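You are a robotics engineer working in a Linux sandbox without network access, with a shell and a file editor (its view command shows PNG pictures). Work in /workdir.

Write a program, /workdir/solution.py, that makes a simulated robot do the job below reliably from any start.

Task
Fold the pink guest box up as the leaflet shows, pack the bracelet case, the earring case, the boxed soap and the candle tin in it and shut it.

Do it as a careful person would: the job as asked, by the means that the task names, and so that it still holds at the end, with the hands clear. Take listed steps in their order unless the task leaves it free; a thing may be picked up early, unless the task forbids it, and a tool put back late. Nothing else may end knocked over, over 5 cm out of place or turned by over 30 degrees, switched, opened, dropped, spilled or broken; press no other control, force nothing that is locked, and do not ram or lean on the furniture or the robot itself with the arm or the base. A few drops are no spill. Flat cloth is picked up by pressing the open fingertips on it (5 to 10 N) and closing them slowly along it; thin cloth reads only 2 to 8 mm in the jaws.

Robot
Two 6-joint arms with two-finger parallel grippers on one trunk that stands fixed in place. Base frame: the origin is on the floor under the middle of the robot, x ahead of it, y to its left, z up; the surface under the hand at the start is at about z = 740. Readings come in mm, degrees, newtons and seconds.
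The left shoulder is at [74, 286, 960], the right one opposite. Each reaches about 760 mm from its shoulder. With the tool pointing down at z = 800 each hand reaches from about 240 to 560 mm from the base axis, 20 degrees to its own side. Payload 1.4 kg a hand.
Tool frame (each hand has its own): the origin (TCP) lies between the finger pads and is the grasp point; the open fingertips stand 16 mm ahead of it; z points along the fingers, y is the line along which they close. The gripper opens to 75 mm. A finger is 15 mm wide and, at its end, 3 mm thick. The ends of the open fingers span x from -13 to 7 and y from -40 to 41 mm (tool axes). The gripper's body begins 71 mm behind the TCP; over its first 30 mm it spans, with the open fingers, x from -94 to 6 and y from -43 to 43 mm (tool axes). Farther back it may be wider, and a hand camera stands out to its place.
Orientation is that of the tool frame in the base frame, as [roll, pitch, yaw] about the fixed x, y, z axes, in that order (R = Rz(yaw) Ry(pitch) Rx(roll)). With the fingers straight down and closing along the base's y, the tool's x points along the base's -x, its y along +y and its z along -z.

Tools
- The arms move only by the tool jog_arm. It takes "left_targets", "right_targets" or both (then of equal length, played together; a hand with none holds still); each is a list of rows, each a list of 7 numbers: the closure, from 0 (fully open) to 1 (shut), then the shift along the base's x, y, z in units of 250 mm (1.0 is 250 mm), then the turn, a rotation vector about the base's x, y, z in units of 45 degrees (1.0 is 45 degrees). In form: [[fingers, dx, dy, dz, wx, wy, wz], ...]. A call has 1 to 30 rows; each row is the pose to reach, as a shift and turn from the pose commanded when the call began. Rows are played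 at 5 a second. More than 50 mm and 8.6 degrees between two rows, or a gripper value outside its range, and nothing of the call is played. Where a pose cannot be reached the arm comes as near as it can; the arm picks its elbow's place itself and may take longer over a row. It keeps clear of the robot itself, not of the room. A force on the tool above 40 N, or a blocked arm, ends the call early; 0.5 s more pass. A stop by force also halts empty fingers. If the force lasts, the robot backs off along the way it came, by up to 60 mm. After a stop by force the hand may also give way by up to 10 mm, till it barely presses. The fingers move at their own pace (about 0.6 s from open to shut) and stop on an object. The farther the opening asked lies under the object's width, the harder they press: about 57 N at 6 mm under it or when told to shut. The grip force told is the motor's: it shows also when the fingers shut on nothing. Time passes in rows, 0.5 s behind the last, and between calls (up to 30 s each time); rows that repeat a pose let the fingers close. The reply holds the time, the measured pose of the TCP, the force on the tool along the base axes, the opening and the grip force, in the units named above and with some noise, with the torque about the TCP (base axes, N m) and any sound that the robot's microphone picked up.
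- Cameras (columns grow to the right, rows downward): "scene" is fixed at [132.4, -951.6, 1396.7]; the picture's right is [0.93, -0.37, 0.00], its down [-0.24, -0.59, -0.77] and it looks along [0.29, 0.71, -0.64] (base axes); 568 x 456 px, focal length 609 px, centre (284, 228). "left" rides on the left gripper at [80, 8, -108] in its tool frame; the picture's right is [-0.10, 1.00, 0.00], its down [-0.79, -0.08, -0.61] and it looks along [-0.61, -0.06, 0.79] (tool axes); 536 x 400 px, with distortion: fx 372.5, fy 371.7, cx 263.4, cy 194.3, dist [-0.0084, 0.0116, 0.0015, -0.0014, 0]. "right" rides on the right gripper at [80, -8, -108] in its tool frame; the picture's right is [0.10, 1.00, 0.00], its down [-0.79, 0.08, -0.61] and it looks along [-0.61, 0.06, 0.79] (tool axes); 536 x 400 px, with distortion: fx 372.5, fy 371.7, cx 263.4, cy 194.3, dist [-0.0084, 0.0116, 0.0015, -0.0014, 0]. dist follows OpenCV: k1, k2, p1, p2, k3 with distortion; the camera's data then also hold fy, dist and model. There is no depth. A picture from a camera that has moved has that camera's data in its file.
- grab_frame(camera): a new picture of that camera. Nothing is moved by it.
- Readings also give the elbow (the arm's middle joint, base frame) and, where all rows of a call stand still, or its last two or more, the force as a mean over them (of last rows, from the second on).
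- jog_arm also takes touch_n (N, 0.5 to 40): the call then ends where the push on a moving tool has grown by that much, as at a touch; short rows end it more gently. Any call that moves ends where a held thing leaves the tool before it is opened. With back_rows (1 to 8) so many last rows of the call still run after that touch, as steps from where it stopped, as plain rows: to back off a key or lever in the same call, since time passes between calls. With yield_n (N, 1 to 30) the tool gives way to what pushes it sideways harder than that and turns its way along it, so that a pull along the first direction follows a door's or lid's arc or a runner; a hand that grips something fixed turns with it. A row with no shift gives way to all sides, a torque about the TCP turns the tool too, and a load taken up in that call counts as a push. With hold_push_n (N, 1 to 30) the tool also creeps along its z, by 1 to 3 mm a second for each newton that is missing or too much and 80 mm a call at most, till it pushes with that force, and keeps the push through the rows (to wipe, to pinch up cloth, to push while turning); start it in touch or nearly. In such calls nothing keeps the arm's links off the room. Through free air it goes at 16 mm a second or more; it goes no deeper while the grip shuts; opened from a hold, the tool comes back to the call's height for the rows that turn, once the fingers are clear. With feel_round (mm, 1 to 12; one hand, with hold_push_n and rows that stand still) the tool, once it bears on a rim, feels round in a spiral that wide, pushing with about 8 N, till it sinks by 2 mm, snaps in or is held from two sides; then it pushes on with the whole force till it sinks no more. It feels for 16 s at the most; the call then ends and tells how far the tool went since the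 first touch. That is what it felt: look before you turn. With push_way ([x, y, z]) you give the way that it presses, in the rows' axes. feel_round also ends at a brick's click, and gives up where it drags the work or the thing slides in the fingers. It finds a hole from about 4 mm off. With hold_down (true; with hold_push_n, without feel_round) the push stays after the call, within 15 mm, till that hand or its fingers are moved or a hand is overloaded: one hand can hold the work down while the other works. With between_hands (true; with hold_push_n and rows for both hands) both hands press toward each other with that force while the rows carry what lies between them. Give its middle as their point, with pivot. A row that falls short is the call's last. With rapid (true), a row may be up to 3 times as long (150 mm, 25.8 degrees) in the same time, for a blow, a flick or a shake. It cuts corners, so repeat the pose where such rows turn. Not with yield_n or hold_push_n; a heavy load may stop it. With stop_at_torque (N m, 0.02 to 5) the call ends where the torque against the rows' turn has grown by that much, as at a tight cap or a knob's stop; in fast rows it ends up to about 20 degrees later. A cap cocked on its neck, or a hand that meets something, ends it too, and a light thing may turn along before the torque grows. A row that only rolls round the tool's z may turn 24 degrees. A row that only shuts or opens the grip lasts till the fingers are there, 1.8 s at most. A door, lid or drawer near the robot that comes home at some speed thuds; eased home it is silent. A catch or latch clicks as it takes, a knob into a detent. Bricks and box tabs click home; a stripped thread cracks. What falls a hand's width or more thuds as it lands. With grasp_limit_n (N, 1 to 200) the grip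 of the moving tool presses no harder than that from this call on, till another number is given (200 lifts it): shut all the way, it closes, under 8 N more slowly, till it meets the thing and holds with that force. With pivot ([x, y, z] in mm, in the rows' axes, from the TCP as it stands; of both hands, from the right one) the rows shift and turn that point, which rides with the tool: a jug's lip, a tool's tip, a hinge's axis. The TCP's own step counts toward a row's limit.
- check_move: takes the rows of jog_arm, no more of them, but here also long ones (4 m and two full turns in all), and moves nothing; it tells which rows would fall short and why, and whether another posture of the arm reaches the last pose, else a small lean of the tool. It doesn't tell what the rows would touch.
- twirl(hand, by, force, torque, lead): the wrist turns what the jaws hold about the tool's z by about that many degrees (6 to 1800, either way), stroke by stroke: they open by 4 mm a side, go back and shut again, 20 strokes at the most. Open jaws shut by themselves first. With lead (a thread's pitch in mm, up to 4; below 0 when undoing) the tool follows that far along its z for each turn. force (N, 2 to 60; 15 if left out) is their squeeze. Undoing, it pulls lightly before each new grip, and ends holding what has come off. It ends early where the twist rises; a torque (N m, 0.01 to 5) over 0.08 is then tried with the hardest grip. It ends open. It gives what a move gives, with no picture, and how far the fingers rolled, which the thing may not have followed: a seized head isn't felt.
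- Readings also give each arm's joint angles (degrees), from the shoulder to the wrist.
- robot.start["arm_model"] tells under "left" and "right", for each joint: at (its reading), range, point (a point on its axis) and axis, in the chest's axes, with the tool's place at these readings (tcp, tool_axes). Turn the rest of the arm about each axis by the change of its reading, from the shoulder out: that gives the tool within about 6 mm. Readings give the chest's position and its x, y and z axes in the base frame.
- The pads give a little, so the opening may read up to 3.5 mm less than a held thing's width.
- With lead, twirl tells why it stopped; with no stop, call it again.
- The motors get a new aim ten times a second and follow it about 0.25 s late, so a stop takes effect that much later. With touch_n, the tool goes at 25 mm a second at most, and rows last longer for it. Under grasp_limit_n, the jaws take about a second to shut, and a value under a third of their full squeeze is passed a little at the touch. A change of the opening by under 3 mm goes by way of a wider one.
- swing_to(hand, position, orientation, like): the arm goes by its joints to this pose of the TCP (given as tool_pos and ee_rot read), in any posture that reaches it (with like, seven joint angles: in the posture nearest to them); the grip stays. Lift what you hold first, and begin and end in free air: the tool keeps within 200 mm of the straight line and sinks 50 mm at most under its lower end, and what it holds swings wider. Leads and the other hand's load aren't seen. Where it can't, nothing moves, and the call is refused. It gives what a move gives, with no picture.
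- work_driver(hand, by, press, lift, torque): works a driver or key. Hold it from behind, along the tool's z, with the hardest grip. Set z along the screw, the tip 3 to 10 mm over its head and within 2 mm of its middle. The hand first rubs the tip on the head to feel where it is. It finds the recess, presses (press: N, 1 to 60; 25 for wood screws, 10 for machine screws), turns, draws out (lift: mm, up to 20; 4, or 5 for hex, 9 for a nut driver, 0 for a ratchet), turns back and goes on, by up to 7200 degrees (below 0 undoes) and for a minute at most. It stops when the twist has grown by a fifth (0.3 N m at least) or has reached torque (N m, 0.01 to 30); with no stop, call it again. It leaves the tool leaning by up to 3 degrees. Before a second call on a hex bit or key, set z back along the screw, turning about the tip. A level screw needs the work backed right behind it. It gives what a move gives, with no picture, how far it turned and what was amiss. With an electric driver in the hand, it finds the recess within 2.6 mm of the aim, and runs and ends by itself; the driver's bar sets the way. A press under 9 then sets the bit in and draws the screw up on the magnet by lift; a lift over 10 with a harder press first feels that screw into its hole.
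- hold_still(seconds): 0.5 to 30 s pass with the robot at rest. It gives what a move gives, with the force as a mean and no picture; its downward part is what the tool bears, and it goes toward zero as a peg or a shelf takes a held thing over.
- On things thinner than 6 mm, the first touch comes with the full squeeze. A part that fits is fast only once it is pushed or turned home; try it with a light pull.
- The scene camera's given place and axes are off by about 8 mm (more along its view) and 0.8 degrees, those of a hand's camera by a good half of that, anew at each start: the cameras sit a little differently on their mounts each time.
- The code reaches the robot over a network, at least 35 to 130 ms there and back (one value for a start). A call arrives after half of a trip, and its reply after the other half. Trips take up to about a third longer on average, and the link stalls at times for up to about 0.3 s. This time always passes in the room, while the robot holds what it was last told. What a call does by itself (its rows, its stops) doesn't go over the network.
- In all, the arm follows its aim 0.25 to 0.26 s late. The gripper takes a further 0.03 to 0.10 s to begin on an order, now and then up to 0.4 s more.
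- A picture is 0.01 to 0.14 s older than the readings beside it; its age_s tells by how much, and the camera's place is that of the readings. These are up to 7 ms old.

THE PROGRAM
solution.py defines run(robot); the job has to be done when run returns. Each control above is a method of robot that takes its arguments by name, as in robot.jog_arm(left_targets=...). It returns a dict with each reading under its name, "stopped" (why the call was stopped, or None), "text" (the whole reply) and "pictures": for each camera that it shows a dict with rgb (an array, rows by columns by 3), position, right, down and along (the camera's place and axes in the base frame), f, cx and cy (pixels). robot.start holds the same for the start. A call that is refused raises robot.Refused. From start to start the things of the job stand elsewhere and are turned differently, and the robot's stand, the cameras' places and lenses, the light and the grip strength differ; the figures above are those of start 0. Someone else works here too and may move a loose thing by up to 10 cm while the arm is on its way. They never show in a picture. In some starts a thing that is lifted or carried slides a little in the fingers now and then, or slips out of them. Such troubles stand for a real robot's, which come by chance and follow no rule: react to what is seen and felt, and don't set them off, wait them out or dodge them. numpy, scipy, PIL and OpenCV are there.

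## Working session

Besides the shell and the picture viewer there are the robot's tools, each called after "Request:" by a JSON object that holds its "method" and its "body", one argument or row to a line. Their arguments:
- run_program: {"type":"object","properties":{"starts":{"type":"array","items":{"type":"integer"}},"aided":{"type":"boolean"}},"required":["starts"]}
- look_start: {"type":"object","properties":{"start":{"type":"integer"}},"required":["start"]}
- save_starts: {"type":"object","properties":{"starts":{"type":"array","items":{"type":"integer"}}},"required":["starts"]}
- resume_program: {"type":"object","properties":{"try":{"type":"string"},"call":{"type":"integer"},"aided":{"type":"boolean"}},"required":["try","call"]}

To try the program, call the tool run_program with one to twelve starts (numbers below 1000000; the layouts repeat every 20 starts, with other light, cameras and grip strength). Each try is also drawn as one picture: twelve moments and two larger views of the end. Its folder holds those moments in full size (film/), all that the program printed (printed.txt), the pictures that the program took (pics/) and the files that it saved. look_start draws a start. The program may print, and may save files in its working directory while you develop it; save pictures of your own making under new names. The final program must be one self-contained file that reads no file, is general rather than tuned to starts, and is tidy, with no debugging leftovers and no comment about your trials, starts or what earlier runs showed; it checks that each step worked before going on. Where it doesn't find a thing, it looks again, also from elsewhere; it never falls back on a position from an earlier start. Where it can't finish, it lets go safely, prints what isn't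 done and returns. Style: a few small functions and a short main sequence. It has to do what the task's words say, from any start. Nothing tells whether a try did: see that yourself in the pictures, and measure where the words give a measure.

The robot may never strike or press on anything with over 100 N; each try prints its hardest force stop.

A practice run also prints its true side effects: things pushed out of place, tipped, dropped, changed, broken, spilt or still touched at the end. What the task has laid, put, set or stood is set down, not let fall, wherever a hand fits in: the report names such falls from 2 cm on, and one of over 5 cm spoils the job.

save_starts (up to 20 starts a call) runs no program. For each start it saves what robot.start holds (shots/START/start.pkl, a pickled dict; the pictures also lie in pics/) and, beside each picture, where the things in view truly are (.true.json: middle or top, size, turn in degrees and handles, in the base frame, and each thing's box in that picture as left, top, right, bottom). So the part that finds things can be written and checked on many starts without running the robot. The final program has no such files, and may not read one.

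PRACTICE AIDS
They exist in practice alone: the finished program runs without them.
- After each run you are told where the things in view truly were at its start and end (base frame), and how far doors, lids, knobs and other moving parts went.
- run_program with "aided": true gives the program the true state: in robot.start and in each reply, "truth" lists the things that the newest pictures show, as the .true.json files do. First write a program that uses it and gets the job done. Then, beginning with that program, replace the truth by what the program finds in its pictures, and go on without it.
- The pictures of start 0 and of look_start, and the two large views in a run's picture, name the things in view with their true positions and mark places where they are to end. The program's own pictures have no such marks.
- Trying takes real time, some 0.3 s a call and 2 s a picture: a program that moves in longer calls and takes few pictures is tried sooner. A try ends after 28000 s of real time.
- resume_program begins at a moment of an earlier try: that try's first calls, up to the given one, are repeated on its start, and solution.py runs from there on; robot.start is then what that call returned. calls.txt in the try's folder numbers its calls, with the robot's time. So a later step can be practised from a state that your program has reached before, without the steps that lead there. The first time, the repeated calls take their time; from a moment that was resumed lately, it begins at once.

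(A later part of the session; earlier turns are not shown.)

```bash
cd /workdir; diff -ru w/p_067 p --exclude=__pycache__
```

```text
diff -ru '--exclude=__pycache__' w/p_067/c_see.py p/c_see.py
--- w/p_067/c_see.py	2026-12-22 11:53:09.891956934 +0000
+++ p/c_see.py	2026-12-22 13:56:21.485994390 +0000
@@ -343,7 +343,7 @@
 
 
 def bend_range(name):
-    return -70 if 'ear' in name else -2, 96 if name in ('front', 'back', 'lid') else 125
+    return -70 if name.endswith(' ear') else -2, 96 if name in ('front', 'back', 'lid') else 125
 
 
 def search_box(box, views, names, steps):
diff -ru '--exclude=__pycache__' w/p_067/e_fold.py p/e_fold.py
--- w/p_067/e_fold.py	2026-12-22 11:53:09.892015384 +0000
+++ p/e_fold.py	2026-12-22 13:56:21.485547640 +0000
@@ -5,9 +5,9 @@
 
 
 def crease(box, name, along):
-    """A point on a panel's crease, the level direction away from it, and the panel's length."""
+    """A point on a panel's crease, the level direction away from it, and the panel's length; with the lid pressed flat."""
     parent, at, out, outline = PANELS[name]
-    R, t = box.frames()[parent]
+    R, t = box.frames(back=0, lid=0)[parent]
     length = 51. if name == 'inner' else ((outline - at) @ out).max()
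     return R @ (at + abs(np.cross(out, Z)) * along) + t, R @ out, length
 
@@ -16,6 +16,11 @@
     return box.bend[name] + (box.bend['ridge'] + box.bend['front'] if name == 'inner' else 0)
 
 
+def sprung(name):
+    """The creases under a panel that give when it is pressed down."""
+    return ['back'] * (PANELS[name][0] == 'lid')
+
+
 def holds_at(box, spots, swept=BASKET, width=0.):
     """Ways for a hand to press the blank down, on spots given as (x, y toward the hand's own side).
 
@@ -80,7 +85,7 @@
 
 def lift(robot, name, least, arms, alongs, tops=(33,)):
     """Flicks a flat panel up until it stays so high that a finger can get at its edge."""
-    box, push, robot.in_work = robot.box, 18, family(name)
+    box, push, robot.in_work = robot.box, 18, family(name) + sprung(name)
     for tries in range(12):
         if slope(box, name) >= max(least - tries, 12):
             return
@@ -96,7 +101,7 @@
             push = max(push - 2.5, 12)
             robot.free()
         box.bend[name] = max(box.bend[name], 12.)
-        see(robot, arm, name)
+        see(robot, arm, name, *sprung(name))
     raise Failed(f'the {name} would not come up')
 
 
@@ -149,7 +154,7 @@
     robot.wait(4)
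     robot.move(arm, *aims[-7:])
     robot.park(robot.other(arm))
-    see(robot, arm, *family(name))
+    see(robot, arm, *family(name), *sprung(name))
 
 
 def is_set(box, name, top):
@@ -354,6 +359,52 @@
     box.bend['front'] = 90.
 
 
+def stand_aims(box, lean, ahead):
+    """One finger slides under the flap, the jaws pinch it, and the hand swings lid and back wall upright."""
+    def aim(back, lid, flap, width=0., pull=0.):
+        R = down(box.yaw, min(lean, 90 - back - lid - flap), box.yaw + 90) @ turn(-Y * ahead)
+        edge = box.point('flap', -5, -364, -CARD / 2, back=back, lid=lid, flap=flap)
+        tip = edge + R[:, 2] * min(24, (edge[2] + 1) / -R[2, 2])
+        return Aim(tip + R[:, 1] * width / 2, R, width, box.way(0, -cos(back), sin(back)) * pull)
+
+    back, lid, flap = box.state(('back', 'lid', 'flap'))[3:]
+    under, bent = aim(back, lid, flap, 20.), max(90 - lean - back - lid, flap)
+    return ([under._replace(p=under.p - box.way(0, 31, -3)), under, aim(back, lid, bent, 20.)]
+            + [aim(a, np.interp(a, (back, 94), (lid, 0)), max(bent + back - a, 8), pull=min(5, (a - back) / 4))
+               for a in np.linspace(back, 94, 13)])
+
+
+def stand_back_wall(robot):
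+    """Folds the back wall upright; then the lid is laid back, since its wings and flap are creased on the board."""
+    box, arm = robot.box, robot.right
+    if box.bend['back'] + box.bend['lid'] < 8:
+        lift(robot, 'flap', 17, (arm,), (0, 20, -20))
+    clear(robot, np.array([box.place(x, y, 0) for x, y in product(range(-40, 41, 10), range(-450, -360, 10))]))
+    robot.in_work, upright = ['back', 'lid', 'flap'], box.rims(family('back'), back=90, lid=15, flap=0)
+    plans = [(arm, stand_aims(box, lean, ahead)) for lean, ahead in product((50, 44, 38), (20, 30, 40))]
+    _, aims, hold = robot.choose(plans, robot.things(False), holds_at(box, [(0, -25), (0, 0), (0, 25)], upright), enough=12)
+    note('   hold', hold.p - box.at, round(np.degrees(np.arccos(-hold.R[2, 2]))), round(np.degrees(np.arccos(-aims[0].R[2, 2]))))
+    robot.park(robot.left)
+    robot.fly(arm, aims[0])
+    press(robot, robot.left, hold)
+    robot.move(arm, *aims[1:3], pace=5)
+    tell(robot, 'under', arm)
+    robot.shut(arm, 15, aims[3]._replace(rows=4))
+    tell(robot, 'pinch', arm)
+    if robot.width(arm) > 1:
+        robot.move(arm, *aims[4:])
+        tell(robot, 'up', arm)
+    if robot.width(arm) <= 1:
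+        raise Failed('the jaws do not hold the flap')
+    robot.move(arm, *aims[-2:2:-1], aims[3]._replace(force=-3 * Z))
+    robot.wait(6)
+    tell(robot, 'flat', arm)
+    robot.move(arm, aims[2]._replace(rows=4), aims[2]._replace(p=aims[2].p - 40 * aims[2].R[:, 2]))
+    tell(robot, 'left', arm)
+    robot.park(robot.left)
+    see(robot, arm, *robot.in_work)
+
+
 def raise_aims(box, side, lean):
     """The jaws pinch a wing lightly, as a pivot, and swing the lid up until the back wall stands."""
     def aim(k, width=0.):
diff -ru '--exclude=__pycache__' w/p_067/f_main.py p/f_main.py
--- w/p_067/f_main.py	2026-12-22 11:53:09.891988554 +0000
+++ p/f_main.py	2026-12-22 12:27:00.776275235 +0000
@@ -42,6 +42,11 @@
     fold_ears(robot, robot.left, 'front', [(-15, 55), (-15, 120)], 151)
 
 
+def fold_back(robot):
+    bring(robot, [(380, 420, -36, 60)])
+    stand_back_wall(robot)
+
+
 def fold_wings_and_flap(robot):
     wings = [('far wing', 336, -100, 58, 160), ('near wing', 378, -68, 100, 160)][::1 if robot.box.at[0] < 58 else -1]
     for name, nearest, least, most, top in wings + [('flap', 380, -100, 100, 115)]:
@@ -61,8 +66,9 @@
          ('folding the back ears', fold_back_ears),
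          ('folding the front ears', fold_front_ears),
          ('locking the front wall', fold_front),
+         ('folding the back wall', fold_back),
          ('folding the wings and the flap', fold_wings_and_flap),
-         ('raising the back wall', raise_lid),
+         ('raising the lid', raise_lid),
          ('packing the items', pack_all),
          ('shutting the lid', shut_lid)]
 
```

```bash
cd /workdir; cat p/b_arm.py
```

```text
# ---------------------------------------------------------------- the arms

LOWEST, HIGHEST = vec(-148, -88, 2, -88, 2, -118), vec(173, 118, 175, 88, 178, 118)
STIFFNESS = vec(1.35, 1.35, 1.35, .2, .2, .2)  # N m per degree
LASH = vec(.155, .03, .03, .07, .04, .04)  # how far a joint trails its reading
TIP = vec(0, 0, 15.5)
OPEN = 75.
BOARD = 752.  # about how high the blank lies
# Errors of an arm's readings: base shift and turn, joint offsets, camera shift and turn, sag per N m.
USUAL_ERRORS = np.r_[np.zeros(18), 0, .03, .03, .4, .65, 0]
ERROR_SPREAD = vec(25, 25, 8, 1.2, 1.2, 4, .5, 2, 2, 3, 3, 3, 5, 5, 5, .45, .45, .45, .001, .05, .1, .3, .2, .001)
# Balls that cover an arm: link, centre, radius, and 1 for a pair on the fingers, 2 for a fixed pair.
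BALLS = [(6, 5, 4, 13, 1, 1), (6, -5, 17, -13, 1, 1), (6, 2, 21, -45, 6, 1), (6, -24, 14, -34, 1, 1),
         (6, -69, 15, -47, 4, 1), (6, -23, 21, -67, 3, 1), (6, 1, 32, -76, 4, 2), (6, -83, 35, -83, 5, 2),
         (6, -40, 37, -86, 5, 2), (6, -42, 0, -135, 24, 0), (6, -45, 0, -152, 30, 0), (6, 90, 0, -118, 8, 0),
         (6, 35, 0, -111, 8, 0), (4, -60, 0, 0, 35, 0), (4, 0, 0, -5, 32, 0), (3, 8, 0, 8, 43, 0),
         (2, 0, 0, 0, 45, 0)] + [(2, -60, 0, z, 34, 0) for z in (50, 100, 150, 200)]
BALLS = np.array([(link, x, y * s, z, r, s * (pair == 1)) for link, x, y, z, r, pair in BALLS
                  for s in ((1, -1) if pair else (1,))], float)
RADII = BALLS[:, 4]
TRUNK = np.array(list(product(np.linspace(-60, 163, 8), range(-420, 421, 30), (784, 864))))
BASKET = np.array(list(product((180, 205, 240), range(-740, -390, 12), (68,))))  # beyond the right end of the board
WALL = 598.  # beyond its left end

# What a hand is to do: the place midway between its fingertips, its orientation and opening, the force
# that it exerts and where along the closing line, and in how many rows it gets there (0: by the distance).
Aim = namedtuple('Aim', 'p R width force lever rows', defaults=(OPEN, NONE, 0., 0))


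class Arm:
    """Kinematics of one arm, with the errors of its readings as calibrated."""

    def __init__(self, name):
        self.name, self.sign = name, 1. if name == 'right' else -1.
        s = self.sign
        self.axes = np.array([Z * s, Y, Y, Y, X * s, Z * s])
        self.pivots = np.array([[60, 0, 960], [80, 0, 960], [80, 0, 1224], [20, 0, 1469], [20, 0, 1543],
                                [20, 0, 1578], [64, 0, 1709.3]]) - Y * 300 * s
        self.mount = vec(80, -8 * s, -108), turn(-Z * 5.57 * s) @ turn(-Y * 37.58) @ turn(Z * 90)
        self.base = np.eye(3), BOARD * Z
        self.errors = USUAL_ERRORS
        self.travel, self.cast = np.zeros(6), NONE
        self.q = self.aim = self.card = None

    def links(self, q):
        """Orientation and origin of each link, the tool last, in the base frame."""
        R, t, Rs, ts = np.eye(3), NONE, [], []
        for axis, pivot, angle in zip(self.axes, self.pivots, q - vec(0, 0, 0, 0, 90, 0)):
            ts.append(R @ pivot + t)
            R = R @ turn(axis * angle)
            t = ts[-1] - R @ pivot
            Rs.append(R)
        return np.array(Rs + [R]), np.array(ts + [R @ self.pivots[6] + t])

    def pose(self, q):
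        Rs, ts = self.links(q)
        return ts[6], Rs[6]

    def angles(self, p, R):
        """Joint angles for a pose of the TCP in the base frame, and the reach that is left."""
        x, y, z = p - R @ vec(44, 0, 166.3) - self.pivots[0]
        M = turn(-Z * atan2(y, x)) @ R
        pitch = atan2(M[0, 2], M[2, 2]) % 360
        r, z = np.hypot(x, y) - 20 - 74 * sin(pitch), z - 74 * cos(pitch)
        elbow = np.degrees(np.arccos(np.clip((r * r + z * z - 264 ** 2 - 252.24 ** 2) / (2 * 264 * 252.24), -1, 1)))
        shoulder = atan2(r, z) - atan2(252.24 * sin(elbow), 264 + 252.24 * cos(elbow))
        q = vec(self.sign * atan2(y, x), shoulder, elbow + 13.76, pitch - shoulder - elbow - 13.76,
                90 - self.sign * np.degrees(np.arcsin(np.clip(M[1, 2], -1, 1))), self.sign * atan2(M[1, 0], M[1, 1]))
        return q, 512 - np.hypot(r, z)

    def torques(self, q, loads):
        """Joint torques of forces, given as (last joint that bears it, place, force)."""
        Rs, ts = self.links(q)
        axes, torques = np.einsum('kij,kj->ki', Rs[:6], self.axes), np.zeros(6)
        for last, place, force in loads(Rs, ts):
            torques[:last + 1] += (np.cross(force, axes) * (place - ts[:6])).sum(1)[:last + 1] / 1000
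        return torques

    def weight(self, q):
        return self.torques(q, lambda Rs, ts: [
            (1, (ts[1] + ts[2]) / 2, -12.75 * Z), (2, (ts[2] + ts[3]) / 2, -9.81 * Z), (3, ts[3], -3.92 * Z),
            (4, ts[4], -3.92 * Z), (5, ts[6] + Rs[6] @ vec(-44, 0, -100), -7.85 * Z)])

    def to_world(self, errors=None):
        e = self.errors if errors is None else errors
        R = turn(e[3:6]) @ self.base[0].T
        return R, e[:3] - R @ self.base[1]

    def tool(self, q, travel=0., errors=None, weight=None):
        """Where the tool truly is in the world at these readings."""
        e = self.errors if errors is None else errors
        p, R = self.pose(q + e[6:12] + e[18:] * (self.weight(q) if weight is None else weight) - LASH * travel)
        B, t = self.to_world(e)
        return B @ p + t, B @ R

    def camera(self, q, travel, errors=None, weight=None):
        e = self.errors if errors is None else errors
        p, R = self.tool(q, travel, e, weight)
        return p + R @ (self.mount[0] + e[12:15]), R @ turn(e[15:18]) @ self.mount[1]

    def solve(self, aim):
        """True joint angles at an aim, those to command for it, and the room left to the arm's limits."""
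        B, t = self.to_world()
        true, reach = self.angles(B.T @ (aim.p - aim.R @ TIP - t), B.T @ aim.R)
        q = true - self.errors[6:12]
        q = q - self.errors[18:] * self.weight(q)
        if aim.force.any():
            point = TIP + Y * aim.lever
            q = q + self.torques(true, lambda Rs, ts: [(5, ts[6] + Rs[6] @ point, B.T @ aim.force)]) / STIFFNESS
        return true, q, min(3 * reach, 3 * min((q - LOWEST).min(), (HIGHEST - q).min(), q[2] - 22))

    def balls(self, q, width):
        Rs, ts = self.links(q)
        link = BALLS[:, 0].astype(int)
        return np.einsum('kij,kj->ki', Rs[link], BALLS[:, 1:4] + BALLS[:, 5:] * Y * width / 2) + ts[link]

    def room(self, pairs):
        """How far the balls of the arm, as it lies and as commanded, are from the robot, the leaflet, the table and the wall."""
        B, t = self.to_world()
        trunk = np.hypot(np.maximum(pairs[..., 0] - 155, 0), np.maximum(abs(pairs[..., 2] - 823) - 39, 0))
        shoulder = np.hypot(pairs[..., 0] - 70, pairs[..., 1] + 300 * self.sign)
        x, y, z = np.moveaxis(pairs[..., 0, :, :] @ B.T + t, -1, 0)
        leaflet = np.maximum((235 - x) * cos(20) + z * sin(20), y - 170)
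        return min((trunk - RADII).min() - 12, (shoulder - RADII)[..., BALLS[:, 0] == 6].min() - 85,
                   (leaflet - RADII).min() - 8, (z - RADII)[..., BALLS[:, 5] == 0].min() - 8, (WALL - y - RADII).min())

    def survey(self, aims, things=None):
        """The room that the arm has by itself through these aims, and its balls as it lies and as commanded."""
        room, balls = 99., []
        for aim in aims:
            true, q, slack = self.solve(aim)
            if slack < 0:
                return slack - 100, None
            pair = np.array([self.balls(true, aim.width), self.balls(q, aim.width)])
            room = min(room, slack + 5, self.room(pair))
            if things is not None:
                room = min(room, hand_gap(aim, things) + 5)
            balls.append(pair)
        return room, np.array(balls)


def hand_gap(aim, points):
    """Least distance from the fingers, the gripper's body and the camera to some points."""
    x, y, z = ((points - aim.p) @ aim.R + TIP).T
    up, out = 15.5 - z, abs(y) - aim.width / 2
    finger = np.max([-up, x - 7, (-x - 6 - .93 * up) * .73, -out, out - np.maximum(2 + .16 * up, .37 * up - 1.2),
                     up - 87], 0)
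    body = np.max([z + 71, -z - 230, x - 6, -94 - x, abs(y) - 45], 0)
    camera = np.max([z + 88, -z - 145, x - 105, -x, abs(y) - 32], 0)
    return min(finger.min(), body.min(), camera.min())


def arm_gap(a, b):
    """Least distance between two arms, each given by its balls at several aims."""
    gaps = np.linalg.norm(a[:, None, :, :, None] - b[None, :, :, None], axis=-1) - RADII[:, None] - RADII
    return gaps.min() - 14


def between(a, b, t):
    return Aim(a.p + (b.p - a.p) * t, turn(turn_of(b.R @ a.R.T) * t) @ a.R, a.width + (b.width - a.width) * t,
               a.force + (b.force - a.force) * t, a.lever + (b.lever - a.lever) * t)


def raised(aim, height):
    return aim._replace(p=vec(*aim.p[:2], max(aim.p[2], height)), force=NONE, rows=0)


class Robot:
    """Moves the two arms by aims in the world frame."""

    def __init__(self, link):
        self.link, self.reading = link, link.start
        self.left, self.right = Arm('left'), Arm('right')
        self.box = Box()
        self.items = things_to_pack()
        self.clicks, self.holder, self.dice = 0, None, np.random.default_rng(1)
        self.in_work = []  # the creases that a mishap would leave in doubt
        for arm in (self.left, self.right):
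            self.settle(arm)

    def other(self, arm):
        return self.left if arm is self.right else self.right

    def nearer(self, place):
        """The arm on whose side a place lies."""
        return self.left if place[1] > self.box.at[1] - 30 else self.right

    def width(self, arm):
        return self.reading[arm.name + '_width']

    def joints(self, arm):
        R = Rotation.from_euler('xyz', self.reading[arm.name + '_ee_rot'], degrees=True).as_matrix()
        return arm.angles(vec(*self.reading[arm.name + '_tool_pos']), R)[0]

    def now(self, arm):
        p, R = arm.tool(self.joints(arm), arm.travel)
        return Aim(p + R @ TIP, R, min(OPEN, self.width(arm)))

    def settle(self, arm):
        """Takes the measured pose as the commanded one."""
        arm.q, arm.aim = self.joints(arm), self.now(arm)

    def heed(self, reading):
        """Takes a reply in, and raises HeldUp if the robot was stopped."""
        self.reading = reading
        self.clicks += reading['text'].count('click')
        if reading['stopped']:
            for arm in (self.left, self.right):
                self.settle(arm)
            raise HeldUp(reading['stopped'])

    def play(self, arm, rows, **options):
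        """Plays rows of (joint angles, opening), cut to the length that the robot takes."""
        steps, q, longest = [], arm.q, 2.8 if options.get('rapid') else 1
        for goal, width in rows:
            for n in count(1):
                way = [q + (goal - q) * k / n for k in range(n + 1)]
                poses = [arm.pose(q) for q in way]
                if all(max(norm(p1 - p0) / 44, norm(turn_of(R1 @ R0.T)) / 8.1) < longest
                       for (p0, R0), (p1, R1) in zip(poses, poses[1:])):
                    break
            steps += [(q, width) for q in way[1:]]
            q = goal
        for first in range(0, len(steps), 30):
            (p0, R0), targets = arm.pose(arm.q), []
            for q, width in steps[first:first + 30]:
                p, R = arm.pose(q)
                targets.append([float(np.clip(1 - width / OPEN, 0, 1)), *((p - p0) / 250).tolist(),
                                *(turn_of(R @ R0.T) / 45).tolist()])
                arm.travel, arm.q = np.clip(arm.travel + (q - arm.q) / .4, -1, 1), q
            self.heed(self.link.jog_arm(**{arm.name + '_targets': targets}, **options))
            short = re.search(r'out of reach\D*(\d+)', self.reading['text'])
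            if short:
                arm.q, arm.aim = steps[:first + int(short[1])][-1][0], self.now(arm)
                raise HeldUp(f'the {arm.name} arm fell short')

    def trace(self, arm, start, aims, pace=14):
        """Rows along straight lines through the aims."""
        rows, least = [], min(-8, arm.solve(start)[2] - 5)
        for aim in aims:
            n = aim.rows or int(max(norm(aim.p - start.p) / pace, norm(turn_of(aim.R @ start.R.T)) / 7.5,
                                    norm(aim.force - start.force) / 6) + 1)
            for k in range(1, n + 1):
                step = between(start, aim, k / n)
                _, q, slack = arm.solve(step)
                if slack < least:
                    raise NoRoom(f'the {arm.name} arm does not reach')
                rows.append((q, step.width))
            start = aim
        return rows

    def move(self, arm, *aims, pace=14, **options):
        rows = self.trace(arm, arm.aim, aims, pace)
        arm.aim = aims[-1]._replace(rows=0)
        self.play(arm, rows, **options)

    def shut(self, arm, force, *aims):
        """Shuts the jaws with a limited force, moving through the aims or else at rest."""
        rows = self.trace(arm, arm.aim, aims or [arm.aim._replace(rows=3)])
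        arm.aim = (aims[-1] if aims else arm.aim)._replace(width=0., rows=0)
        self.play(arm, [(q, 0.) for q, _ in rows], grasp_limit_n=force)
        for _ in range(5):
            if self.reading[arm.name + '_finger_force'] < .6 * min(force, 40):
                note('   closing', round(self.width(arm)), self.reading[arm.name + '_finger_force'])
                self.wait(.5)

    def swing(self, arm, aim):
        """Goes to an aim in free air by an absolute command, so that the commanded pose is known exactly."""
        q = arm.solve(aim)[1]
        p, R = arm.pose(q)
        try:
            self.heed(self.link.swing_to(hand=arm.name, position=p.tolist(), like=np.insert(q, 2, 0).tolist(),
                                         orientation=Rotation.from_matrix(R).as_euler('xyz', degrees=True).tolist()))
        except self.link.Refused:
            raise HeldUp(f'the {arm.name} arm could not swing') from None
        arm.q, arm.aim = q, aim._replace(width=arm.aim.width, rows=0)

    def home_in(self, arm):
        """Shifts the command until the hand stands at its aim; gives the shift."""
        aim, shift = arm.aim, NONE
        for _ in range(3):
            miss = (aim.p - self.now(arm).p) * (1, 1, 0)
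            if norm(miss) < 1.2:
                break
            shift = shift + miss
            self.move(arm, aim._replace(p=aim.p + shift, rows=2))
        note('   home', shift, aim.p - self.now(arm).p)
        return shift

    def wait(self, seconds):
        self.heed(self.link.hold_still(seconds=seconds))

    def free(self):
        """Lets go of the box, lifts both hands clear and makes their commanded poses known again."""
        for arm in sorted((self.left, self.right), key=lambda arm: norm(arm.aim.force)):
            width = 0. if arm is self.holder else min(OPEN, self.width(arm) + 14)
            for _ in range(3):
                loose = arm.aim._replace(width=width, force=NONE, rows=4)
                with suppress(Failed):
                    self.move(arm, loose, self.highest(arm, loose, self.clearance(loose.p, loose.p)))
                    self.swing(arm, arm.aim)
                    break
                with suppress(Failed):
                    self.swing(arm, self.now(arm)._replace(p=self.now(arm).p + vec(10, 0, 10)))

    def lying(self, arm):
        """The balls of an arm as it stands."""
        return np.array([[arm.balls(arm.solve(arm.aim)[0], arm.aim.width), arm.balls(arm.q, arm.aim.width)]])

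    def gap(self, arm, aim):
        """How far an arm would be from the other one at an aim."""
        return arm_gap(np.array([[arm.balls(arm.solve(aim)[1], aim.width)]]), self.lying(self.other(arm)))

    def in_world(self, arm):
        """The balls of an arm in the world."""
        B, t = arm.to_world()
        return self.lying(arm)[0, 0] @ B.T + t

    def fly(self, arm, aim, over=None):
        """Up, across by the joints and down to the aim; round the other arm if that is in the way."""
        if arm.solve(aim)[2] < -8:
            raise NoRoom(f'the {arm.name} arm does not reach')
        over = self.clearance(arm.aim.p, aim.p) if over is None else over
        start, end = self.highest(arm, arm.aim, over), self.highest(arm, aim, over)
        if start.p[2] > arm.aim.p[2] + 25 and self.gap(arm, start) < min(22, self.gap(arm, raised(arm.aim, 0)) - 3):
            note('   aside', arm.name, start.p)
            start = self.highest(arm, arm.aim._replace(p=arm.aim.p - Y * 40 * arm.sign), over)
        best = None
        for ahead, aside in ((0, 0), (40, 0), (0, 60), (40, 60), (0, 120), (80, 0)):
            detour = [a._replace(p=a.p + vec(ahead, -aside * arm.sign, 0)) for a in (start, end) if ahead or aside]
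            _, qs, slacks = zip(*map(arm.solve, [start, *detour, end]))
            way = np.array([[arm.balls(a + (b - a) * t, max(aim.width, arm.aim.width))] * 2
                            for a, b in zip(qs, qs[1:]) for t in np.linspace(0, 1, 9)])
            room = min(arm_gap(way, self.lying(self.other(arm))), arm.room(way), *slacks[1:-1])
            if best is None or room > best[0] + 3:
                best = room, qs
            if room > 0:
                break
        loose = [arm.aim._replace(force=NONE)] if arm.aim.force.any() else []
        rows = self.trace(arm, arm.aim, loose + [start], 28) if start.p[2] > arm.aim.p[2] + 1 or loose else []
        rows += [(q, aim.width) for q in best[1][1:]]
        if end.p[2] > aim.p[2] + 1:
            rows += rows[-1:] + self.trace(arm, end, [aim._replace(rows=0)], 22)
        arm.aim = aim._replace(rows=0)
        try:
            self.play(arm, rows)
        except HeldUp:
            if self.reading['stopped']:
                raise
            self.swing(arm, end)
            self.move(arm, aim._replace(rows=0))

    def clearance(self, a, b):
        """The height at which a hand passes over all that lies between two places."""
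        points = self.things()
        near = np.linalg.norm(points[:, None, :2] - np.linspace(a, b, 9)[:, :2], axis=2).min(1) < 110
        return points[near, 2].max(initial=30) + 36

    @staticmethod
    def highest(arm, aim, height):
        """The aim raised to a height, or as near to it as the arm reaches."""
        while arm.solve(raised(aim, height))[2] < 0 and height > aim.p[2]:
            height -= 8
        return raised(aim, height)

    def in_base(self, arm):
        """Where the box is for an arm."""
        handy = vec(380, -60 * arm.sign, 800)
        return handy + (self.box.at - arm.tool(arm.angles(handy, down())[0])[0]) @ arm.to_world()[0]

    def rest(self, arm, aside=250):
        """The aim at which a hand waits beside the box."""
        (B, t), (x, y, _) = arm.to_world(), self.in_base(arm)
        place = B @ vec(np.clip(x - 60, 290, 380), y - aside * arm.sign, 0) + t
        low = Aim(vec(place[0], min(place[1], WALL - 75), 130), B @ down(), arm.aim.width)
        return self.highest(arm, low, self.things()[:, 2].max() + 35)

    def park(self, arm):
        rests = [self.rest(arm, aside) for aside in (250, 330, 420)]
        rest = next((rest for rest in rests if self.gap(arm, rest) > 20 and arm.solve(rest)[2] > 0), rests[0])
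        if norm(rest.p - arm.aim.p) > 30 or norm(turn_of(rest.R @ arm.aim.R.T)) > 10:
            self.fly(arm, rest)

    def park_both(self, first):
        for arm in (first, self.other(first)):
            self.park(arm)

    def things(self, box=True, but=None):
        """Points that a hand has to keep off."""
        rims = self.box.rims()
        return np.vstack([BASKET, rims[(rims[:, 2] > 22) & box]] + [item.rim() for item in self.items if item is not but])

    def choose(self, plans, things=None, holds=None, least=-8, enough=18):
        """Of plans, given as (arm, aims), the one that leaves most room; with holds, also the other hand's aim.

        Without holds, the other hand steps aside if it has to."""
        best, others, near = (-np.inf, None, None, None), {}, self.things()
        for rank, (arm, aims) in enumerate(plans):
            if best[0] > enough - .01 * rank:
                break
            other = self.other(arm)
            samples = aims[::len(aims) // 9 + 1] + [aims[-1], max(aims, key=lambda aim: norm(aim.force))] * (len(aims) > 8)
            room, balls = arm.survey(samples, things)
            if arm not in others and room > -50:
                ways = holds(other) if holds else [self.rest(other, d) for d in (250, 330, 420) if not other.aim.force.any()]
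                others[arm] = [(99., self.lying(other), None)] * (not holds) + [(*other.survey([a], near), a) for a in ways]
            for place, (own, other_balls, hold) in enumerate(others.get(arm, ())):
                cost = .01 * (rank + place) + 3 * (place > 0 and not holds)
                if min(room, own, enough) - cost > max(best[0], -50):
                    score = min(room, own, arm_gap(balls, other_balls), enough) - cost
                    if score > best[0]:
                        best = score, arm, aims, hold
        room, arm, aims, hold = best
        roomy(arm, room, enough)
        if room < least:
            raise NoRoom('the hands have no room')
        if hold and not holds:
            self.fly(self.other(arm), hold)
        return arm, aims, hold
```

```bash
cd /workdir; cat p/e_fold.py
```

```text
# ---------------------------------------------------------------- folding

KEEPS = .58  # share of its bend that a crease keeps
HALF_ROLLED = {'front': 51., 'ridge': 45., 'inner': 55.}  # how the front wall stands if it is rolled but not locked


def crease(box, name, along):
    """A point on a panel's crease, the level direction away from it, and the panel's length; with the lid pressed flat."""
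    parent, at, out, outline = PANELS[name]
    R, t = box.frames(back=0, lid=0)[parent]
    length = 51. if name == 'inner' else ((outline - at) @ out).max()
    return R @ (at + abs(np.cross(out, Z)) * along) + t, R @ out, length


def slope(box, name):
    return box.bend[name] + (box.bend['ridge'] + box.bend['front'] if name == 'inner' else 0)


def sprung(name):
    """The creases under a panel that give when it is pressed down."""
    return ['back'] * (PANELS[name][0] == 'lid')


def holds_at(box, spots, swept=BASKET, width=0.):
    """Ways for a hand to press the blank down, on spots given as (x, y toward the hand's own side).

    With open jaws both fingertips bear on it, so that it cannot turn about them."""
    def holds(arm):
        leans = [(tilt, yaw, yaw) for tilt, yaw in product((12, 22, 32, 40), (90, 60, 120))] if width else product(
            (20, 32, 44), (90, 55), (0, 50, 90))
        aims = [Aim(box.place(x, -y * arm.sign, 0), down(yaw * arm.sign, tilt, toward * arm.sign), width, -(20 + width / 10) * Z)
                for (x, y), (tilt, toward, yaw) in product(spots, leans)]
        return [aim for aim in aims if hand_gap(aim, swept) > 10]
    return holds


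def press(robot, arm, hold):
    """Presses on the box; less hard if the arm is stopped at it."""
    above = raised(hold, hold.p[2] + 12)
    robot.fly(arm, above)
    for share in (1, .8, .6):
        with suppress(HeldUp):
            robot.move(arm, hold._replace(force=NONE, rows=2), hold._replace(force=hold.force * share))
            note('   press', robot.now(arm).p - hold.p)
            if robot.now(arm).p[2] > hold.p[2] - 12:
                return
            break
        robot.move(arm, raised(hold, hold.p[2] + 30))
        robot.swing(arm, above)
    raise Failed(f'the {arm.name} hand missed the box')


def flick_aims(box, name, along, face, top, push):
    """One fingertip presses inside the crease, the other squeezes the edge, and the hand tilts about the first."""
    at, out, length = crease(box, name, along)
    upright = down(atan2(out[1], out[0]) + face)
    s, edge = -np.sign(upright[:, 1] @ out), length * cos(slope(box, name))
    inside = min(67 - edge, 20)
    at = at + upright[:, 0] * 20 * (name == 'inner')  # so that the gripper's body stays between the sides

    def aim(z, tilt, width, force, rows):
        R = turn(np.cross(out, Z) * tilt) @ upright
        return Aim(at - out * inside + Z * z - R[:, 1] * s * width / 2, R, width, -force * Z,
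                   s * (width / 2 - 6.5 * (tilt < 0)), rows)

    span = edge + inside
    return [aim(15, -2.5, OPEN, 0, 0), aim(0, -2.5, OPEN, 0, 3), aim(0, -2.5, OPEN, push, 3), aim(0, -2.5, span, push, 3),
            *[aim(0, tilt, span - tilt / 5, push, 1) for tilt in (top * .27, top * .63, top)],
            aim(0, top * .7, span - 6, push, 2), aim(0, 15, OPEN, push, 3), aim(0, 5, OPEN, 0, 3)]


def flick(robot, arm, aims):
    robot.fly(arm, aims[0])
    robot.move(arm, *aims[1:3])
    robot.shut(arm, 13, aims[3])
    tell(robot, 'edge', arm)
    robot.play(arm, [(q, 0.) for q, _ in robot.trace(arm, aims[3], aims[4:7])], rapid=True)
    robot.wait(1)
    tell(robot, 'held', arm)
    if robot.width(arm) > 32:
        robot.wait(2.5)
    arm.aim = aims[6]._replace(width=robot.width(arm))
    robot.move(arm, aims[7]._replace(width=min(OPEN, arm.aim.width + 4)), *aims[8:])


def lift(robot, name, least, arms, alongs, tops=(33,)):
    """Flicks a flat panel up until it stays so high that a finger can get at its edge."""
    box, push, robot.in_work = robot.box, 18, family(name) + sprung(name)
    for tries in range(12):
        if slope(box, name) >= max(least - tries, 12):
            return
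        at, out, length = crease(box, name, 0)
        clear(robot, np.array([at + out * (length + d) + np.cross(out, Z) * a for d in (5, 20, 32) for a in range(-35, 36, 10)]))
        plans = [(arm, flick_aims(box, name, -along * arm.sign, face * arm.sign, top, push))
                 for top, arm, along, face in product(tops, arms, alongs, (90, -90))]
        plans.sort(key=lambda plan: min(plan[0].solve(aim)[1][2] for aim in plan[1][2:7]) < 55)  # a bent elbow is softer
        arm, aims, _ = robot.choose(plans, robot.things(False))
        try:
            flick(robot, arm, aims)
        except HeldUp:
            push = max(push - 2.5, 12)
            robot.free()
        box.bend[name] = max(box.bend[name], 12.)
        see(robot, arm, name, *sprung(name))
    raise Failed(f'the {name} would not come up')


def push_aim(at, out, length, angle, R, finger, deep, force, width=OPEN):
    """A fingertip, `finger` mm from the hand's middle along `out`, pushes a panel that stands at an angle."""
    along, normal = out * cos(angle) + Z * sin(angle), Z * cos(angle) - out * sin(angle)
    on_face = np.clip((angle - 70) / 40, 0, 1)
    point = (length * along - deep * Z) * (1 - on_face) + ((length - 10) * along - CARD / 2 * normal) * on_face
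    s = np.sign(R[:, 1] @ out)
    return Aim(at - Z * CARD / 2 + point - R[:, 1] * s * finger, R, width,
               force * normal - np.interp(angle, [0, 30, 70, 100], [7, 5, 2, 0]) * along, s * finger, 1)


def sweep_aims(box, name, along, face, top, lean):
    """The pad of the outer finger pushes a raised panel over, and eases it back."""
    at, out, length = crease(box, name, along)
    yaw, first = atan2(out[1], out[0]), max(14, box.bend[name] - 8)
    length -= 7 * (first > 45)

    def aim(angle, share=1.):
        shove = np.interp(angle, [138, 155], [0, 13]) if 'side' in name else 0
        R = down(yaw + face, np.interp(angle, [100, 155], [0, lean]), yaw + 180)
        pushing = push_aim(at, out, length, angle, R, OPEN / 2, 12, 1 + angle / 26 + shove)
        return pushing._replace(force=pushing.force * share)

    start = aim(first, 0)
    return ([start._replace(p=start.p + out * 11 + Z * 6), start._replace(rows=2), aim(first)._replace(rows=3)]
            + [aim(a) for a in (*np.arange(5, 60, 5), *np.linspace(62, top - 14, int(top / 7) - 10),
                                *np.linspace(top - 10, top, 4)) if a > first]
            + [aim(top * (1 + share) / 2, share) for share in np.linspace(1, 0, 8)])


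def sweep(robot, name, alongs, spots, top):
    """Folds a raised panel far over and holds it there, while the other hand holds the blank down."""
    box = robot.box
    plans = [(arm, sweep_aims(box, name, -along * arm.sign, face * arm.sign, top, lean))
             for lean, arm, along, face in product((0, 12), (robot.right, robot.left), alongs, (90, -90))]
    swept = np.vstack([box.rims(family(name), **{name: bend}) for bend in (90, (90 + top) / 2, top)])
    try:
        arm, aims, hold = robot.choose(plans, robot.things(False), holds_at(box, spots, swept, 44. * ('side' in name)), least=4)
    except NoRoom:
        arm, aims, hold = robot.choose(plans, robot.things(False), holds_at(box, spots, swept))
    note('   sweep', arm.name, aims[0].p - box.at, round(np.degrees(np.arccos(-aims[-8].R[2, 2]))), hold.p - box.at, hold.width)
    robot.park(robot.other(arm))
    robot.fly(arm, aims[0])
    press(robot, robot.other(arm), hold)
    box.bend.update({**dict.fromkeys(family(name), -30.), name: top * KEEPS})
    robot.move(arm, *aims[1:-7])
    tell(robot, 'top', arm)
    robot.wait(4)
    robot.move(arm, *aims[-7:])
    robot.park(robot.other(arm))
    see(robot, arm, *family(name), *sprung(name))


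def is_set(box, name, top):
    """Whether a crease keeps about as much as it should after being folded to an angle.

    A side has to be nearly square, or its front ear would stand too high for the front wall to roll over it."""
    return box.bend[name] > top * KEEPS - (5.5 if 'side' in name else 9)


def fold_up(robot, name, alongs, spots, top):
    """Folds a flat panel so far over that it springs back to upright."""
    for least in (16, 22, 22):
        lift(robot, name, least, (robot.right, robot.left), alongs)
        sweep(robot, name, alongs, spots, top)
        if is_set(robot.box, name, top):
            return
    raise Failed(f'the {name} would not stay up')


def ear_aims(box, name, face, first, top):
    """The jaws pinch an ear from above, turn it far in and bring it back to square."""
    side, end = np.sign(PANELS[name][1][:2])

    def aim(angle, width=0.):
        spin = side * end * angle
        return Aim(box.place(side * 87, end * 88, 34) + turn(Z * spin) @ box.way(0, end * 42, 0),
                   down(box.yaw + face + spin), width, rows=1)

    now = box.bend[name]
    start, top_edge = aim(now + first, 45 + first / 9), box.point(name, side * 138, end * (130 - first / 10), -CARD / 2)
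    start = start._replace(p=vec(*top_edge[:2], 34) - start.R[:, 0] * first / 18)
    return ([start] + [aim(a) for a in np.linspace(now + first, top, int((top - now - first) / 7.4) + 2)]
            + [aim(a) for a in np.linspace(top, top * KEEPS, 10)[1:]])


def turn_ear(robot, arm, name, spots, top):
    """Turns an ear in; False if the jaws missed it.  The other hand holds the blank down, and stays if it does so already."""
    box, other, robot.in_work = robot.box, robot.other(arm), [PANELS[name][0], name]
    plans = [(arm, ear_aims(box, name, face, first, top)) for first, face in product(range(0, 70, 8), (90, -90))]
    try:
        _, aims, hold = robot.choose(plans, holds=None if other.aim.force.any() else holds_at(box, spots), least=9)
    except NoRoom:
        robot.park(other)
        _, aims, hold = robot.choose(plans, holds=holds_at(box, spots))
    if hold:
        robot.fly(arm, robot.highest(arm, aims[0], 90))
        press(robot, other, hold)
    robot.fly(arm, aims[0])
    note('   ear', len(aims), round(heading(aims[0].R @ down())))
    tell(robot, 'at', arm)
    if robot.now(arm).p[2] > aims[0].p[2] + 9:
        return False
    robot.shut(arm, 20, aims[1]._replace(rows=4))
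    tell(robot, 'pinch', arm)
    if robot.width(arm) > 1:
        robot.move(arm, *aims[2:-9])
        tell(robot, 'top', arm)
        robot.wait(3.5)
        robot.move(arm, *aims[-9:])
    pinched = robot.width(arm) > 1
    robot.move(arm, *[arm.aim._replace(width=24.)] * 2)
    if pinched:
        box.bend.update({name: top * KEEPS, PANELS[name][0]: 87.})
    return pinched


def fold_ears(robot, arm, end, spots, top):
    names = [f'{side} {end} ear' for side in ('far', 'near')]
    robot.park(robot.other(arm))
    see(robot, arm, 'far side', 'near side', *names)
    for name, _ in product(names, range(4)):
        side = PANELS[name][0]
        square = is_set(robot.box, name, top) and robot.box.bend[side] > 80
        if not square and not turn_ear(robot, arm, name, spots, top):
            see(robot, arm, side, name)
    robot.park_both(arm)
    if not all(is_set(robot.box, name, top) for name in names):
        raise Failed(f'the {end} ears would not stay in')


def good_place(robot, areas, least, most):
    """The box as it should lie: square, in one of some areas, and from least to most mm ahead of where it first lay."""
    box, B = robot.box, robot.right.to_world()[0]
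    here = robot.in_base(robot.right)[:2]
    first = here - X[:2] * (box.at @ B[:, 0])
    ranges = [(vec(max(x0, first[0] + least), y0), vec(min(x1, first[0] + most), y1)) for x0, x1, y0, y1 in areas]
    goals = [(np.clip(first, low + 4, np.maximum(low, high - 4)), max(low[0] - high[0], 0)) for low, high in ranges]
    goal, _ = min(goals, key=lambda goal: norm((goal[0] - first) * (1, 1.5)) + 20 * goal[1])
    if norm(goal - here) < 6 or any(((low - 3 < here) & (here < high + 3)).all() for low, high in ranges):
        goal = here
    return box.varied((*(box.at[:2] + B[:2, :2] @ (goal - here)), np.clip(0, heading(B) - 3, heading(B) + 3)), ())


def bring(robot, areas, least=-100, most=100):
    """Slides the box by a standing side to a good place."""
    box = robot.box
    for tries in range(4):
        goal = good_place(robot, areas, least, most)
        shift, sides = goal.at - box.at, [name for name in ('far side', 'near side') if box.bend[name] > 60]
        if not sides or norm(shift) < 1 and abs(goal.yaw - box.yaw) < 3 + tries:
            return
        note('bring', robot.in_base(robot.right)[:2], shift, round(goal.yaw - box.yaw))
        clear(robot, np.vstack([box.rims() + (goal.rims() - box.rims()) * k for k in np.linspace(.2, 1, 8)]))
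        goal.at = goal.at + shift * 4 / (norm(shift) + 4)
        spots = (-55, 90), (-34, -90), (-20, 90), (-10, -90), (20, 90), (20, -90)  # the fingers keep off the ears
        xs = [np.sign(PANELS[side][1][0]) * 88 for side in sides]
        plans = [(arm, [Aim(state.place(x, y, 18), down(state.yaw + face), 36.) for state in (box, goal)])
                 for arm, (y, face), x in product((robot.right, robot.left), spots, xs)]
        arm, (start, end), _ = robot.choose(plans)
        robot.fly(arm, start)
        robot.shut(arm, 20)
        robot.move(arm, end._replace(width=0.), end._replace(width=0., rows=1), end._replace(rows=2), pace=8)
        box.at, box.yaw = box.at + shift, goal.yaw
        see(robot, arm, *sides)


def lift_inner_wall(robot, least):
    lift(robot, 'inner', least, (robot.left, robot.right), (0,), (42, 37, 33))


def roll_aims(box, x, face):
    """One fingertip rolls the inner wall up and over while the other stands the front wall up; then they squeeze."""
    out, hinge, first = box.way(0, 1, 0), box.place(x, 91.6, 0), box.bend['ridge'] + box.bend['inner'] - 3
    # bend of the front wall and of the roll, tilt and opening of the hand, force on the inner and on the front wall
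    if box.bend['front'] < 25:
        first = np.clip(first, 12, 24)
        stages = [(0, first, 0, 0, .6, 0), (6, 36, 3, 0, 1, 0), (14, 48, 12, 0, 1.3, 0), (24, 58, 25, 0, 1.7, 0),
                  (35, 66, 38, 25, 2.5, 0), (50, 66, 44, 58, 2, 0), (68, 60, 44, 57, 1.2, 1.2), (81, 58, 44, 56, 1, 2),
                  (82, 80, 30, 54, 2, 1)]
    else:
        stages = [(box.bend['front'], first - 12, 44, 64, 0, 0), (box.bend['front'], first, 44, 60, 1, 0),
                  (68, first, 44, 54, 1, 1.2), (82, max(first, 84), 33, 50, 1, 2.5)]
    stages, aims = np.array(stages + [(83, 105, 8, 52, 4, 1), (85, 132, 0, 42, 5, 3), (88, 160, 0, 24, 5, 5)]), []
    for k in np.arange(0, len(stages) - .9, 1 / 3):
        wall, roll, tilt, width, inner, front = (np.interp(k, range(len(stages)), column) for column in stages.T)
        R, finger = down(box.yaw + face, tilt, box.yaw - 90), -width / 2 - np.interp(wall + roll, [15, 162, 217], [4, 2, 0])
        ridge = hinge + 53 * (out * cos(wall) + Z * sin(wall)) + 6.7 * (out * cos(wall + roll / 2) + Z * sin(wall + roll / 2))
        aim = push_aim(ridge, out, 52, wall + roll, R, finger, 10, inner, width)
        aims.append(aim._replace(force=aim.force * (.6 if wall < 35 else 1) + front * (Z * cos(wall) - out * sin(wall))))
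    start = aims[0]._replace(force=NONE)
    return [start._replace(p=start.p + out * 8 * (start.width == 0)), start, aims[0]._replace(rows=2)] + aims


def lock_front(robot, arm, x):
    """Squeezes the double wall at its foot and drags the tabs down into their slots."""
    def aim(y, z, width, push, rows):
        return Aim(robot.box.place(x, y, z), arm.aim.R, width, -push * Z, rows=rows)

    if robot.now(arm).p[2] > arm.aim.p[2] + 23:
        raise Failed('the inner wall did not roll in')
    down_to_foot = [aim(79, 5, 28, 3, 5), aim(79, 0, 28, 10, 5)]
    for squeeze, rise in ((8, 20), (10, 15), (10, 11), (12, 15)):
        robot.move(arm, *down_to_foot * (squeeze == 8), aim(78, 4, 33, 5, 1), aim(78, rise + 2, 33, 0, 5))
        robot.shut(arm, 200, aim(88, rise, 0, 0, 4))
        tell(robot, 'shut', arm)
        robot.shut(arm, squeeze, aim(88, rise, 0, 0, 5), aim(88, 2, 0, 20, 12))
        tell(robot, 'down', arm)
        robot.shut(arm, squeeze, aim(88, 4, 0, 0, 4))
        if robot.clicks >= 2:
            return


def roll_front(robot):
    box, arm, robot.clicks = robot.box, robot.left, 0
    if box.bend['front'] < 25:
        box.bend.update(front=0., ridge=0.)
        see(robot, arm, 'inner')
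        lift_inner_wall(robot, 12)
    plans = [(arm, roll_aims(box, x, face)) for x, face in product((-15, 10), (0, 180))]
    _, aims, hold = robot.choose(plans, robot.things(False), holds_at(box, [(-15, 55), (-15, 40), (-15, 70)]))
    robot.park(robot.right)
    robot.fly(arm, aims[0])
    press(robot, robot.right, hold)
    box.bend.update(HALF_ROLLED)
    robot.in_work = ['front', 'inner']
    try:
        robot.move(arm, *aims[1:])
        tell(robot, 'rolled', arm)
        lock_front(robot, arm, (aims[-1].p - box.at) @ box.way(1, 0, 0))
    finally:
        robot.move(arm, arm.aim._replace(width=OPEN, force=NONE, rows=4))
    if not robot.clicks:
        raise Failed('the tabs did not click home')


def fold_front(robot):
    """Rolls the front wall over the ears, locks it and presses its top down."""
    box, arm = robot.box, robot.left
    if box.bend['front']:
        see(robot, arm, 'front', 'inner')
    if box.bend['front'] < 76:
        roll_front(robot)
    box.bend.update(front=90., ridge=90., inner=90.)
    ridge = Aim(box.place(0, 86, 54), down(box.yaw - 90), 0.)
    robot.park(robot.right)
    press(robot, arm, ridge._replace(force=-25 * Z))
    robot.move(arm, ridge._replace(rows=4))
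    see(robot, arm, 'front')
    if box.bend['front'] < 76:
        box.bend.update(HALF_ROLLED)
        raise Failed('the front wall did not lock')
    box.bend['front'] = 90.


def stand_aims(box, lean, ahead):
    """One finger slides under the flap, the jaws pinch it, and the hand swings lid and back wall upright."""
    def aim(back, lid, flap, width=0., pull=0.):
        R = down(box.yaw, min(lean, 90 - back - lid - flap), box.yaw + 90) @ turn(-Y * ahead)
        edge = box.point('flap', -5, -364, -CARD / 2, back=back, lid=lid, flap=flap)
        tip = edge + R[:, 2] * min(24, (edge[2] + 1) / -R[2, 2])
        return Aim(tip + R[:, 1] * width / 2, R, width, box.way(0, -cos(back), sin(back)) * pull)

    back, lid, flap = box.state(('back', 'lid', 'flap'))[3:]
    under, bent = aim(back, lid, flap, 20.), max(90 - lean - back - lid, flap)
    return ([under._replace(p=under.p - box.way(0, 31, -3)), under, aim(back, lid, bent, 20.)]
            + [aim(a, np.interp(a, (back, 94), (lid, 0)), max(bent + back - a, 8), pull=min(5, (a - back) / 4))
               for a in np.linspace(back, 94, 13)])


def stand_back_wall(robot):
    """Folds the back wall upright; then the lid is laid back, since its wings and flap are creased on the board."""
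    box, arm = robot.box, robot.right
    if box.bend['back'] + box.bend['lid'] < 8:
        lift(robot, 'flap', 17, (arm,), (0, 20, -20))
    clear(robot, np.array([box.place(x, y, 0) for x, y in product(range(-40, 41, 10), range(-450, -360, 10))]))
    robot.in_work, upright = ['back', 'lid', 'flap'], box.rims(family('back'), back=90, lid=15, flap=0)
    plans = [(arm, stand_aims(box, lean, ahead)) for lean, ahead in product((50, 44, 38), (20, 30, 40))]
    _, aims, hold = robot.choose(plans, robot.things(False), holds_at(box, [(0, -25), (0, 0), (0, 25)], upright), enough=12)
    note('   hold', hold.p - box.at, round(np.degrees(np.arccos(-hold.R[2, 2]))), round(np.degrees(np.arccos(-aims[0].R[2, 2]))))
    robot.park(robot.left)
    robot.fly(arm, aims[0])
    press(robot, robot.left, hold)
    robot.move(arm, *aims[1:3], pace=5)
    tell(robot, 'under', arm)
    robot.shut(arm, 15, aims[3]._replace(rows=4))
    tell(robot, 'pinch', arm)
    if robot.width(arm) > 1:
        robot.move(arm, *aims[4:])
        tell(robot, 'up', arm)
    if robot.width(arm) <= 1:
        raise Failed('the jaws do not hold the flap')
    robot.move(arm, *aims[-2:2:-1], aims[3]._replace(force=-3 * Z))
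    robot.wait(6)
    tell(robot, 'flat', arm)
    robot.move(arm, aims[2]._replace(rows=4), aims[2]._replace(p=aims[2].p - 40 * aims[2].R[:, 2]))
    tell(robot, 'left', arm)
    robot.park(robot.left)
    see(robot, arm, *robot.in_work)


def raise_aims(box, side, lean):
    """The jaws pinch a wing lightly, as a pivot, and swing the lid up until the back wall stands."""
    def aim(k, width=0.):
        R = down(box.yaw + 90, lean * (2 * k - 1), box.yaw - 90)
        back, lid = box.bend['back'] * (1 - k) + 88 * k, box.bend['lid'] * (1 - k) - 6 * k
        return Aim(box.point('lid', side * 82.2, -255, 34, back=back, lid=lid) + R[:, 2] * 12, R, width)

    return [aim(0, 36.)] + [aim(k) for k in np.linspace(0, 1, 13)]


def front_aim(box, y, z, force=NONE, lean=22):
    """The closed fingertips over the middle of the front wall, the hand leaning away from the lid."""
    return Aim(box.place(0, y, z), down(box.yaw, lean, box.yaw - 90), 0., force)


def raise_lid(robot):
    box, arm = robot.box, robot.right
    if box.bend['lid'] > 10 and box.bend['back'] < 15:  # an ear may stand in the way of the wall
        fold_ears(robot, arm, 'back', [(0, 40), (0, 20)], 158)
    robot.in_work = ['back', 'lid']
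    plans = [(arm, raise_aims(box, side, lean)) for lean, side in product((15, 8), (1, -1))]
    _, aims, hold = robot.choose(plans, holds=holds_at(box, [(0, 28), (0, 38), (0, 20)]), enough=12)
    note('   hold', hold.p - box.at, round(np.degrees(np.arccos(-hold.R[2, 2]))), round(heading(hold.R @ down())), len(aims), aims[0].p - box.at)
    robot.fly(arm, aims[0])
    press(robot, robot.left, hold)
    robot.shut(arm, 12)
    robot.move(arm, *aims[2:-1], aims[-1]._replace(force=box.way(0, 2, 0)))
    tell(robot, 'up', arm)
    robot.wait(3.5)
    robot.move(arm, *aims[-2:6:-1], aims[7]._replace(width=30., rows=5))
    tell(robot, 'rest', arm)
    box.bend.update(back=32., lid=0.)
    robot.park(robot.left)
    see(robot, arm, 'back', 'lid')
    if box.bend['back'] < 15:
        raise Failed('the back wall would not stay up')


def lid_aim(box, slope, press=0., lean=48):
    """The closed fingertips come under the end of the lid, slide toward its hinge and push it over."""
    lid = np.interp(slope, [50, 70, 88, 102, 124, 180], [0, 8, 14, 20, 34, 90])
    reach = np.interp(slope, [62, 86, 135, 157], [150, 55, 55, 90])
    R = down(box.yaw, np.interp(slope, [40, 70, 86, 120], [lean, 48, 48, 40]), box.yaw + 90)
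    under = box.point('lid', 0, -318, -7, back=slope - lid, lid=lid) + R[:, 2] * 25
    on_face = box.point('lid', 0, -145 - reach, -5, back=slope - lid, lid=lid)
    share = np.clip((slope - 50) / 12, 0, 1)
    force = np.interp(slope, [45, 90, 135, 157], [0, 1.5, 3, 2]) + press
    return Aim(under + (on_face - under) * share, R, 0., box.way(0, sin(slope), cos(slope)) * force)


def lift_aims(box, lean):
    """The hand comes down behind the lid and lifts it until it is about upright."""
    first = box.bend['back'] + box.bend['lid']
    start = lid_aim(box, first - 6, lean=lean)._replace(force=NONE)
    behind = start._replace(p=start.p - box.way(0, 45, -15))
    above = raised(behind, box.rims()[:, 2].max() + 25)._replace(R=down(box.yaw, 10, box.yaw + 90))
    return [above, behind, start] + [lid_aim(box, a, lean=lean) for a in np.arange(first, 90, 6)]


def tuck_flap(robot):
    """The left fingertip bends the flap in behind the front wall while the right hand presses the lid down."""
    box, left, right = robot.box, robot.left, robot.right
    robot.move(left, front_aim(box, 84.5, 54, lean=32), front_aim(box, 86, 66, lean=30),
               front_aim(box, 77, 65, box.way(0, -3, 0)), pace=6)
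    tell(robot, 'guide', left)
    robot.move(right, lid_aim(box, 160, 2), lid_aim(box, 166, 6), lid_aim(box, 170, 11), pace=4)
    tell(robot, 'tuck', right)
    robot.move(left, front_aim(box, 104, 70))
    robot.move(right, lid_aim(box, 180, 12), pace=5)
    tell(robot, 'lid', right)
    robot.move(left, *(front_aim(box, *spot) for spot in ((104, 95), (68, 95), (68, 56), (68, 56, -14 * Z))))
    tell(robot, 'shut', left)
    robot.wait(4)
    robot.move(right, lid_aim(box, 178, -2), robot.highest(right, lid_aim(box, 180), 120))
    robot.move(left, front_aim(box, 68, 56), front_aim(box, 68, 120))


def push_lid_over(robot):
    """The right hand pushes the lid over while the left one holds the box."""
    box, left, right = robot.box, robot.left, robot.right
    first = box.bend['back'] + box.bend['lid']
    _, aims, _ = robot.choose([(right, lift_aims(box, lean)) for lean in (48, 41, 34, 28)], enough=14)
    robot.fly(right, aims[0])
    press(robot, left, front_aim(box, 84.5, 54, -14 * Z, 32))
    robot.move(right, *aims[1:])
    tell(robot, 'up', right)
    box.bend.update(back=55., lid=50.)
    robot.move(right, *[lid_aim(box, a) for a in np.arange(92, 153, 6) if a > min(first, 150)], pace=7)
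    tell(robot, 'over', right)


def looks_shut(robot, arm):
    see(robot, arm, 'back', 'lid')
    return robot.box.bend['back'] + robot.box.bend['lid'] >= 174


def shut_lid(robot):
    box, robot.in_work = robot.box, ['back', 'lid']
    if not looks_shut(robot, robot.right):
        if box.bend['back'] < 15:
            raise_lid(robot)
        push_lid_over(robot)
        tuck_flap(robot)
        box.bend.update(dict.fromkeys(family('back'), 90.))
    robot.park(robot.right)
    if not looks_shut(robot, robot.left):
        raise Failed('the lid did not stay shut')
    robot.park(robot.left)
```

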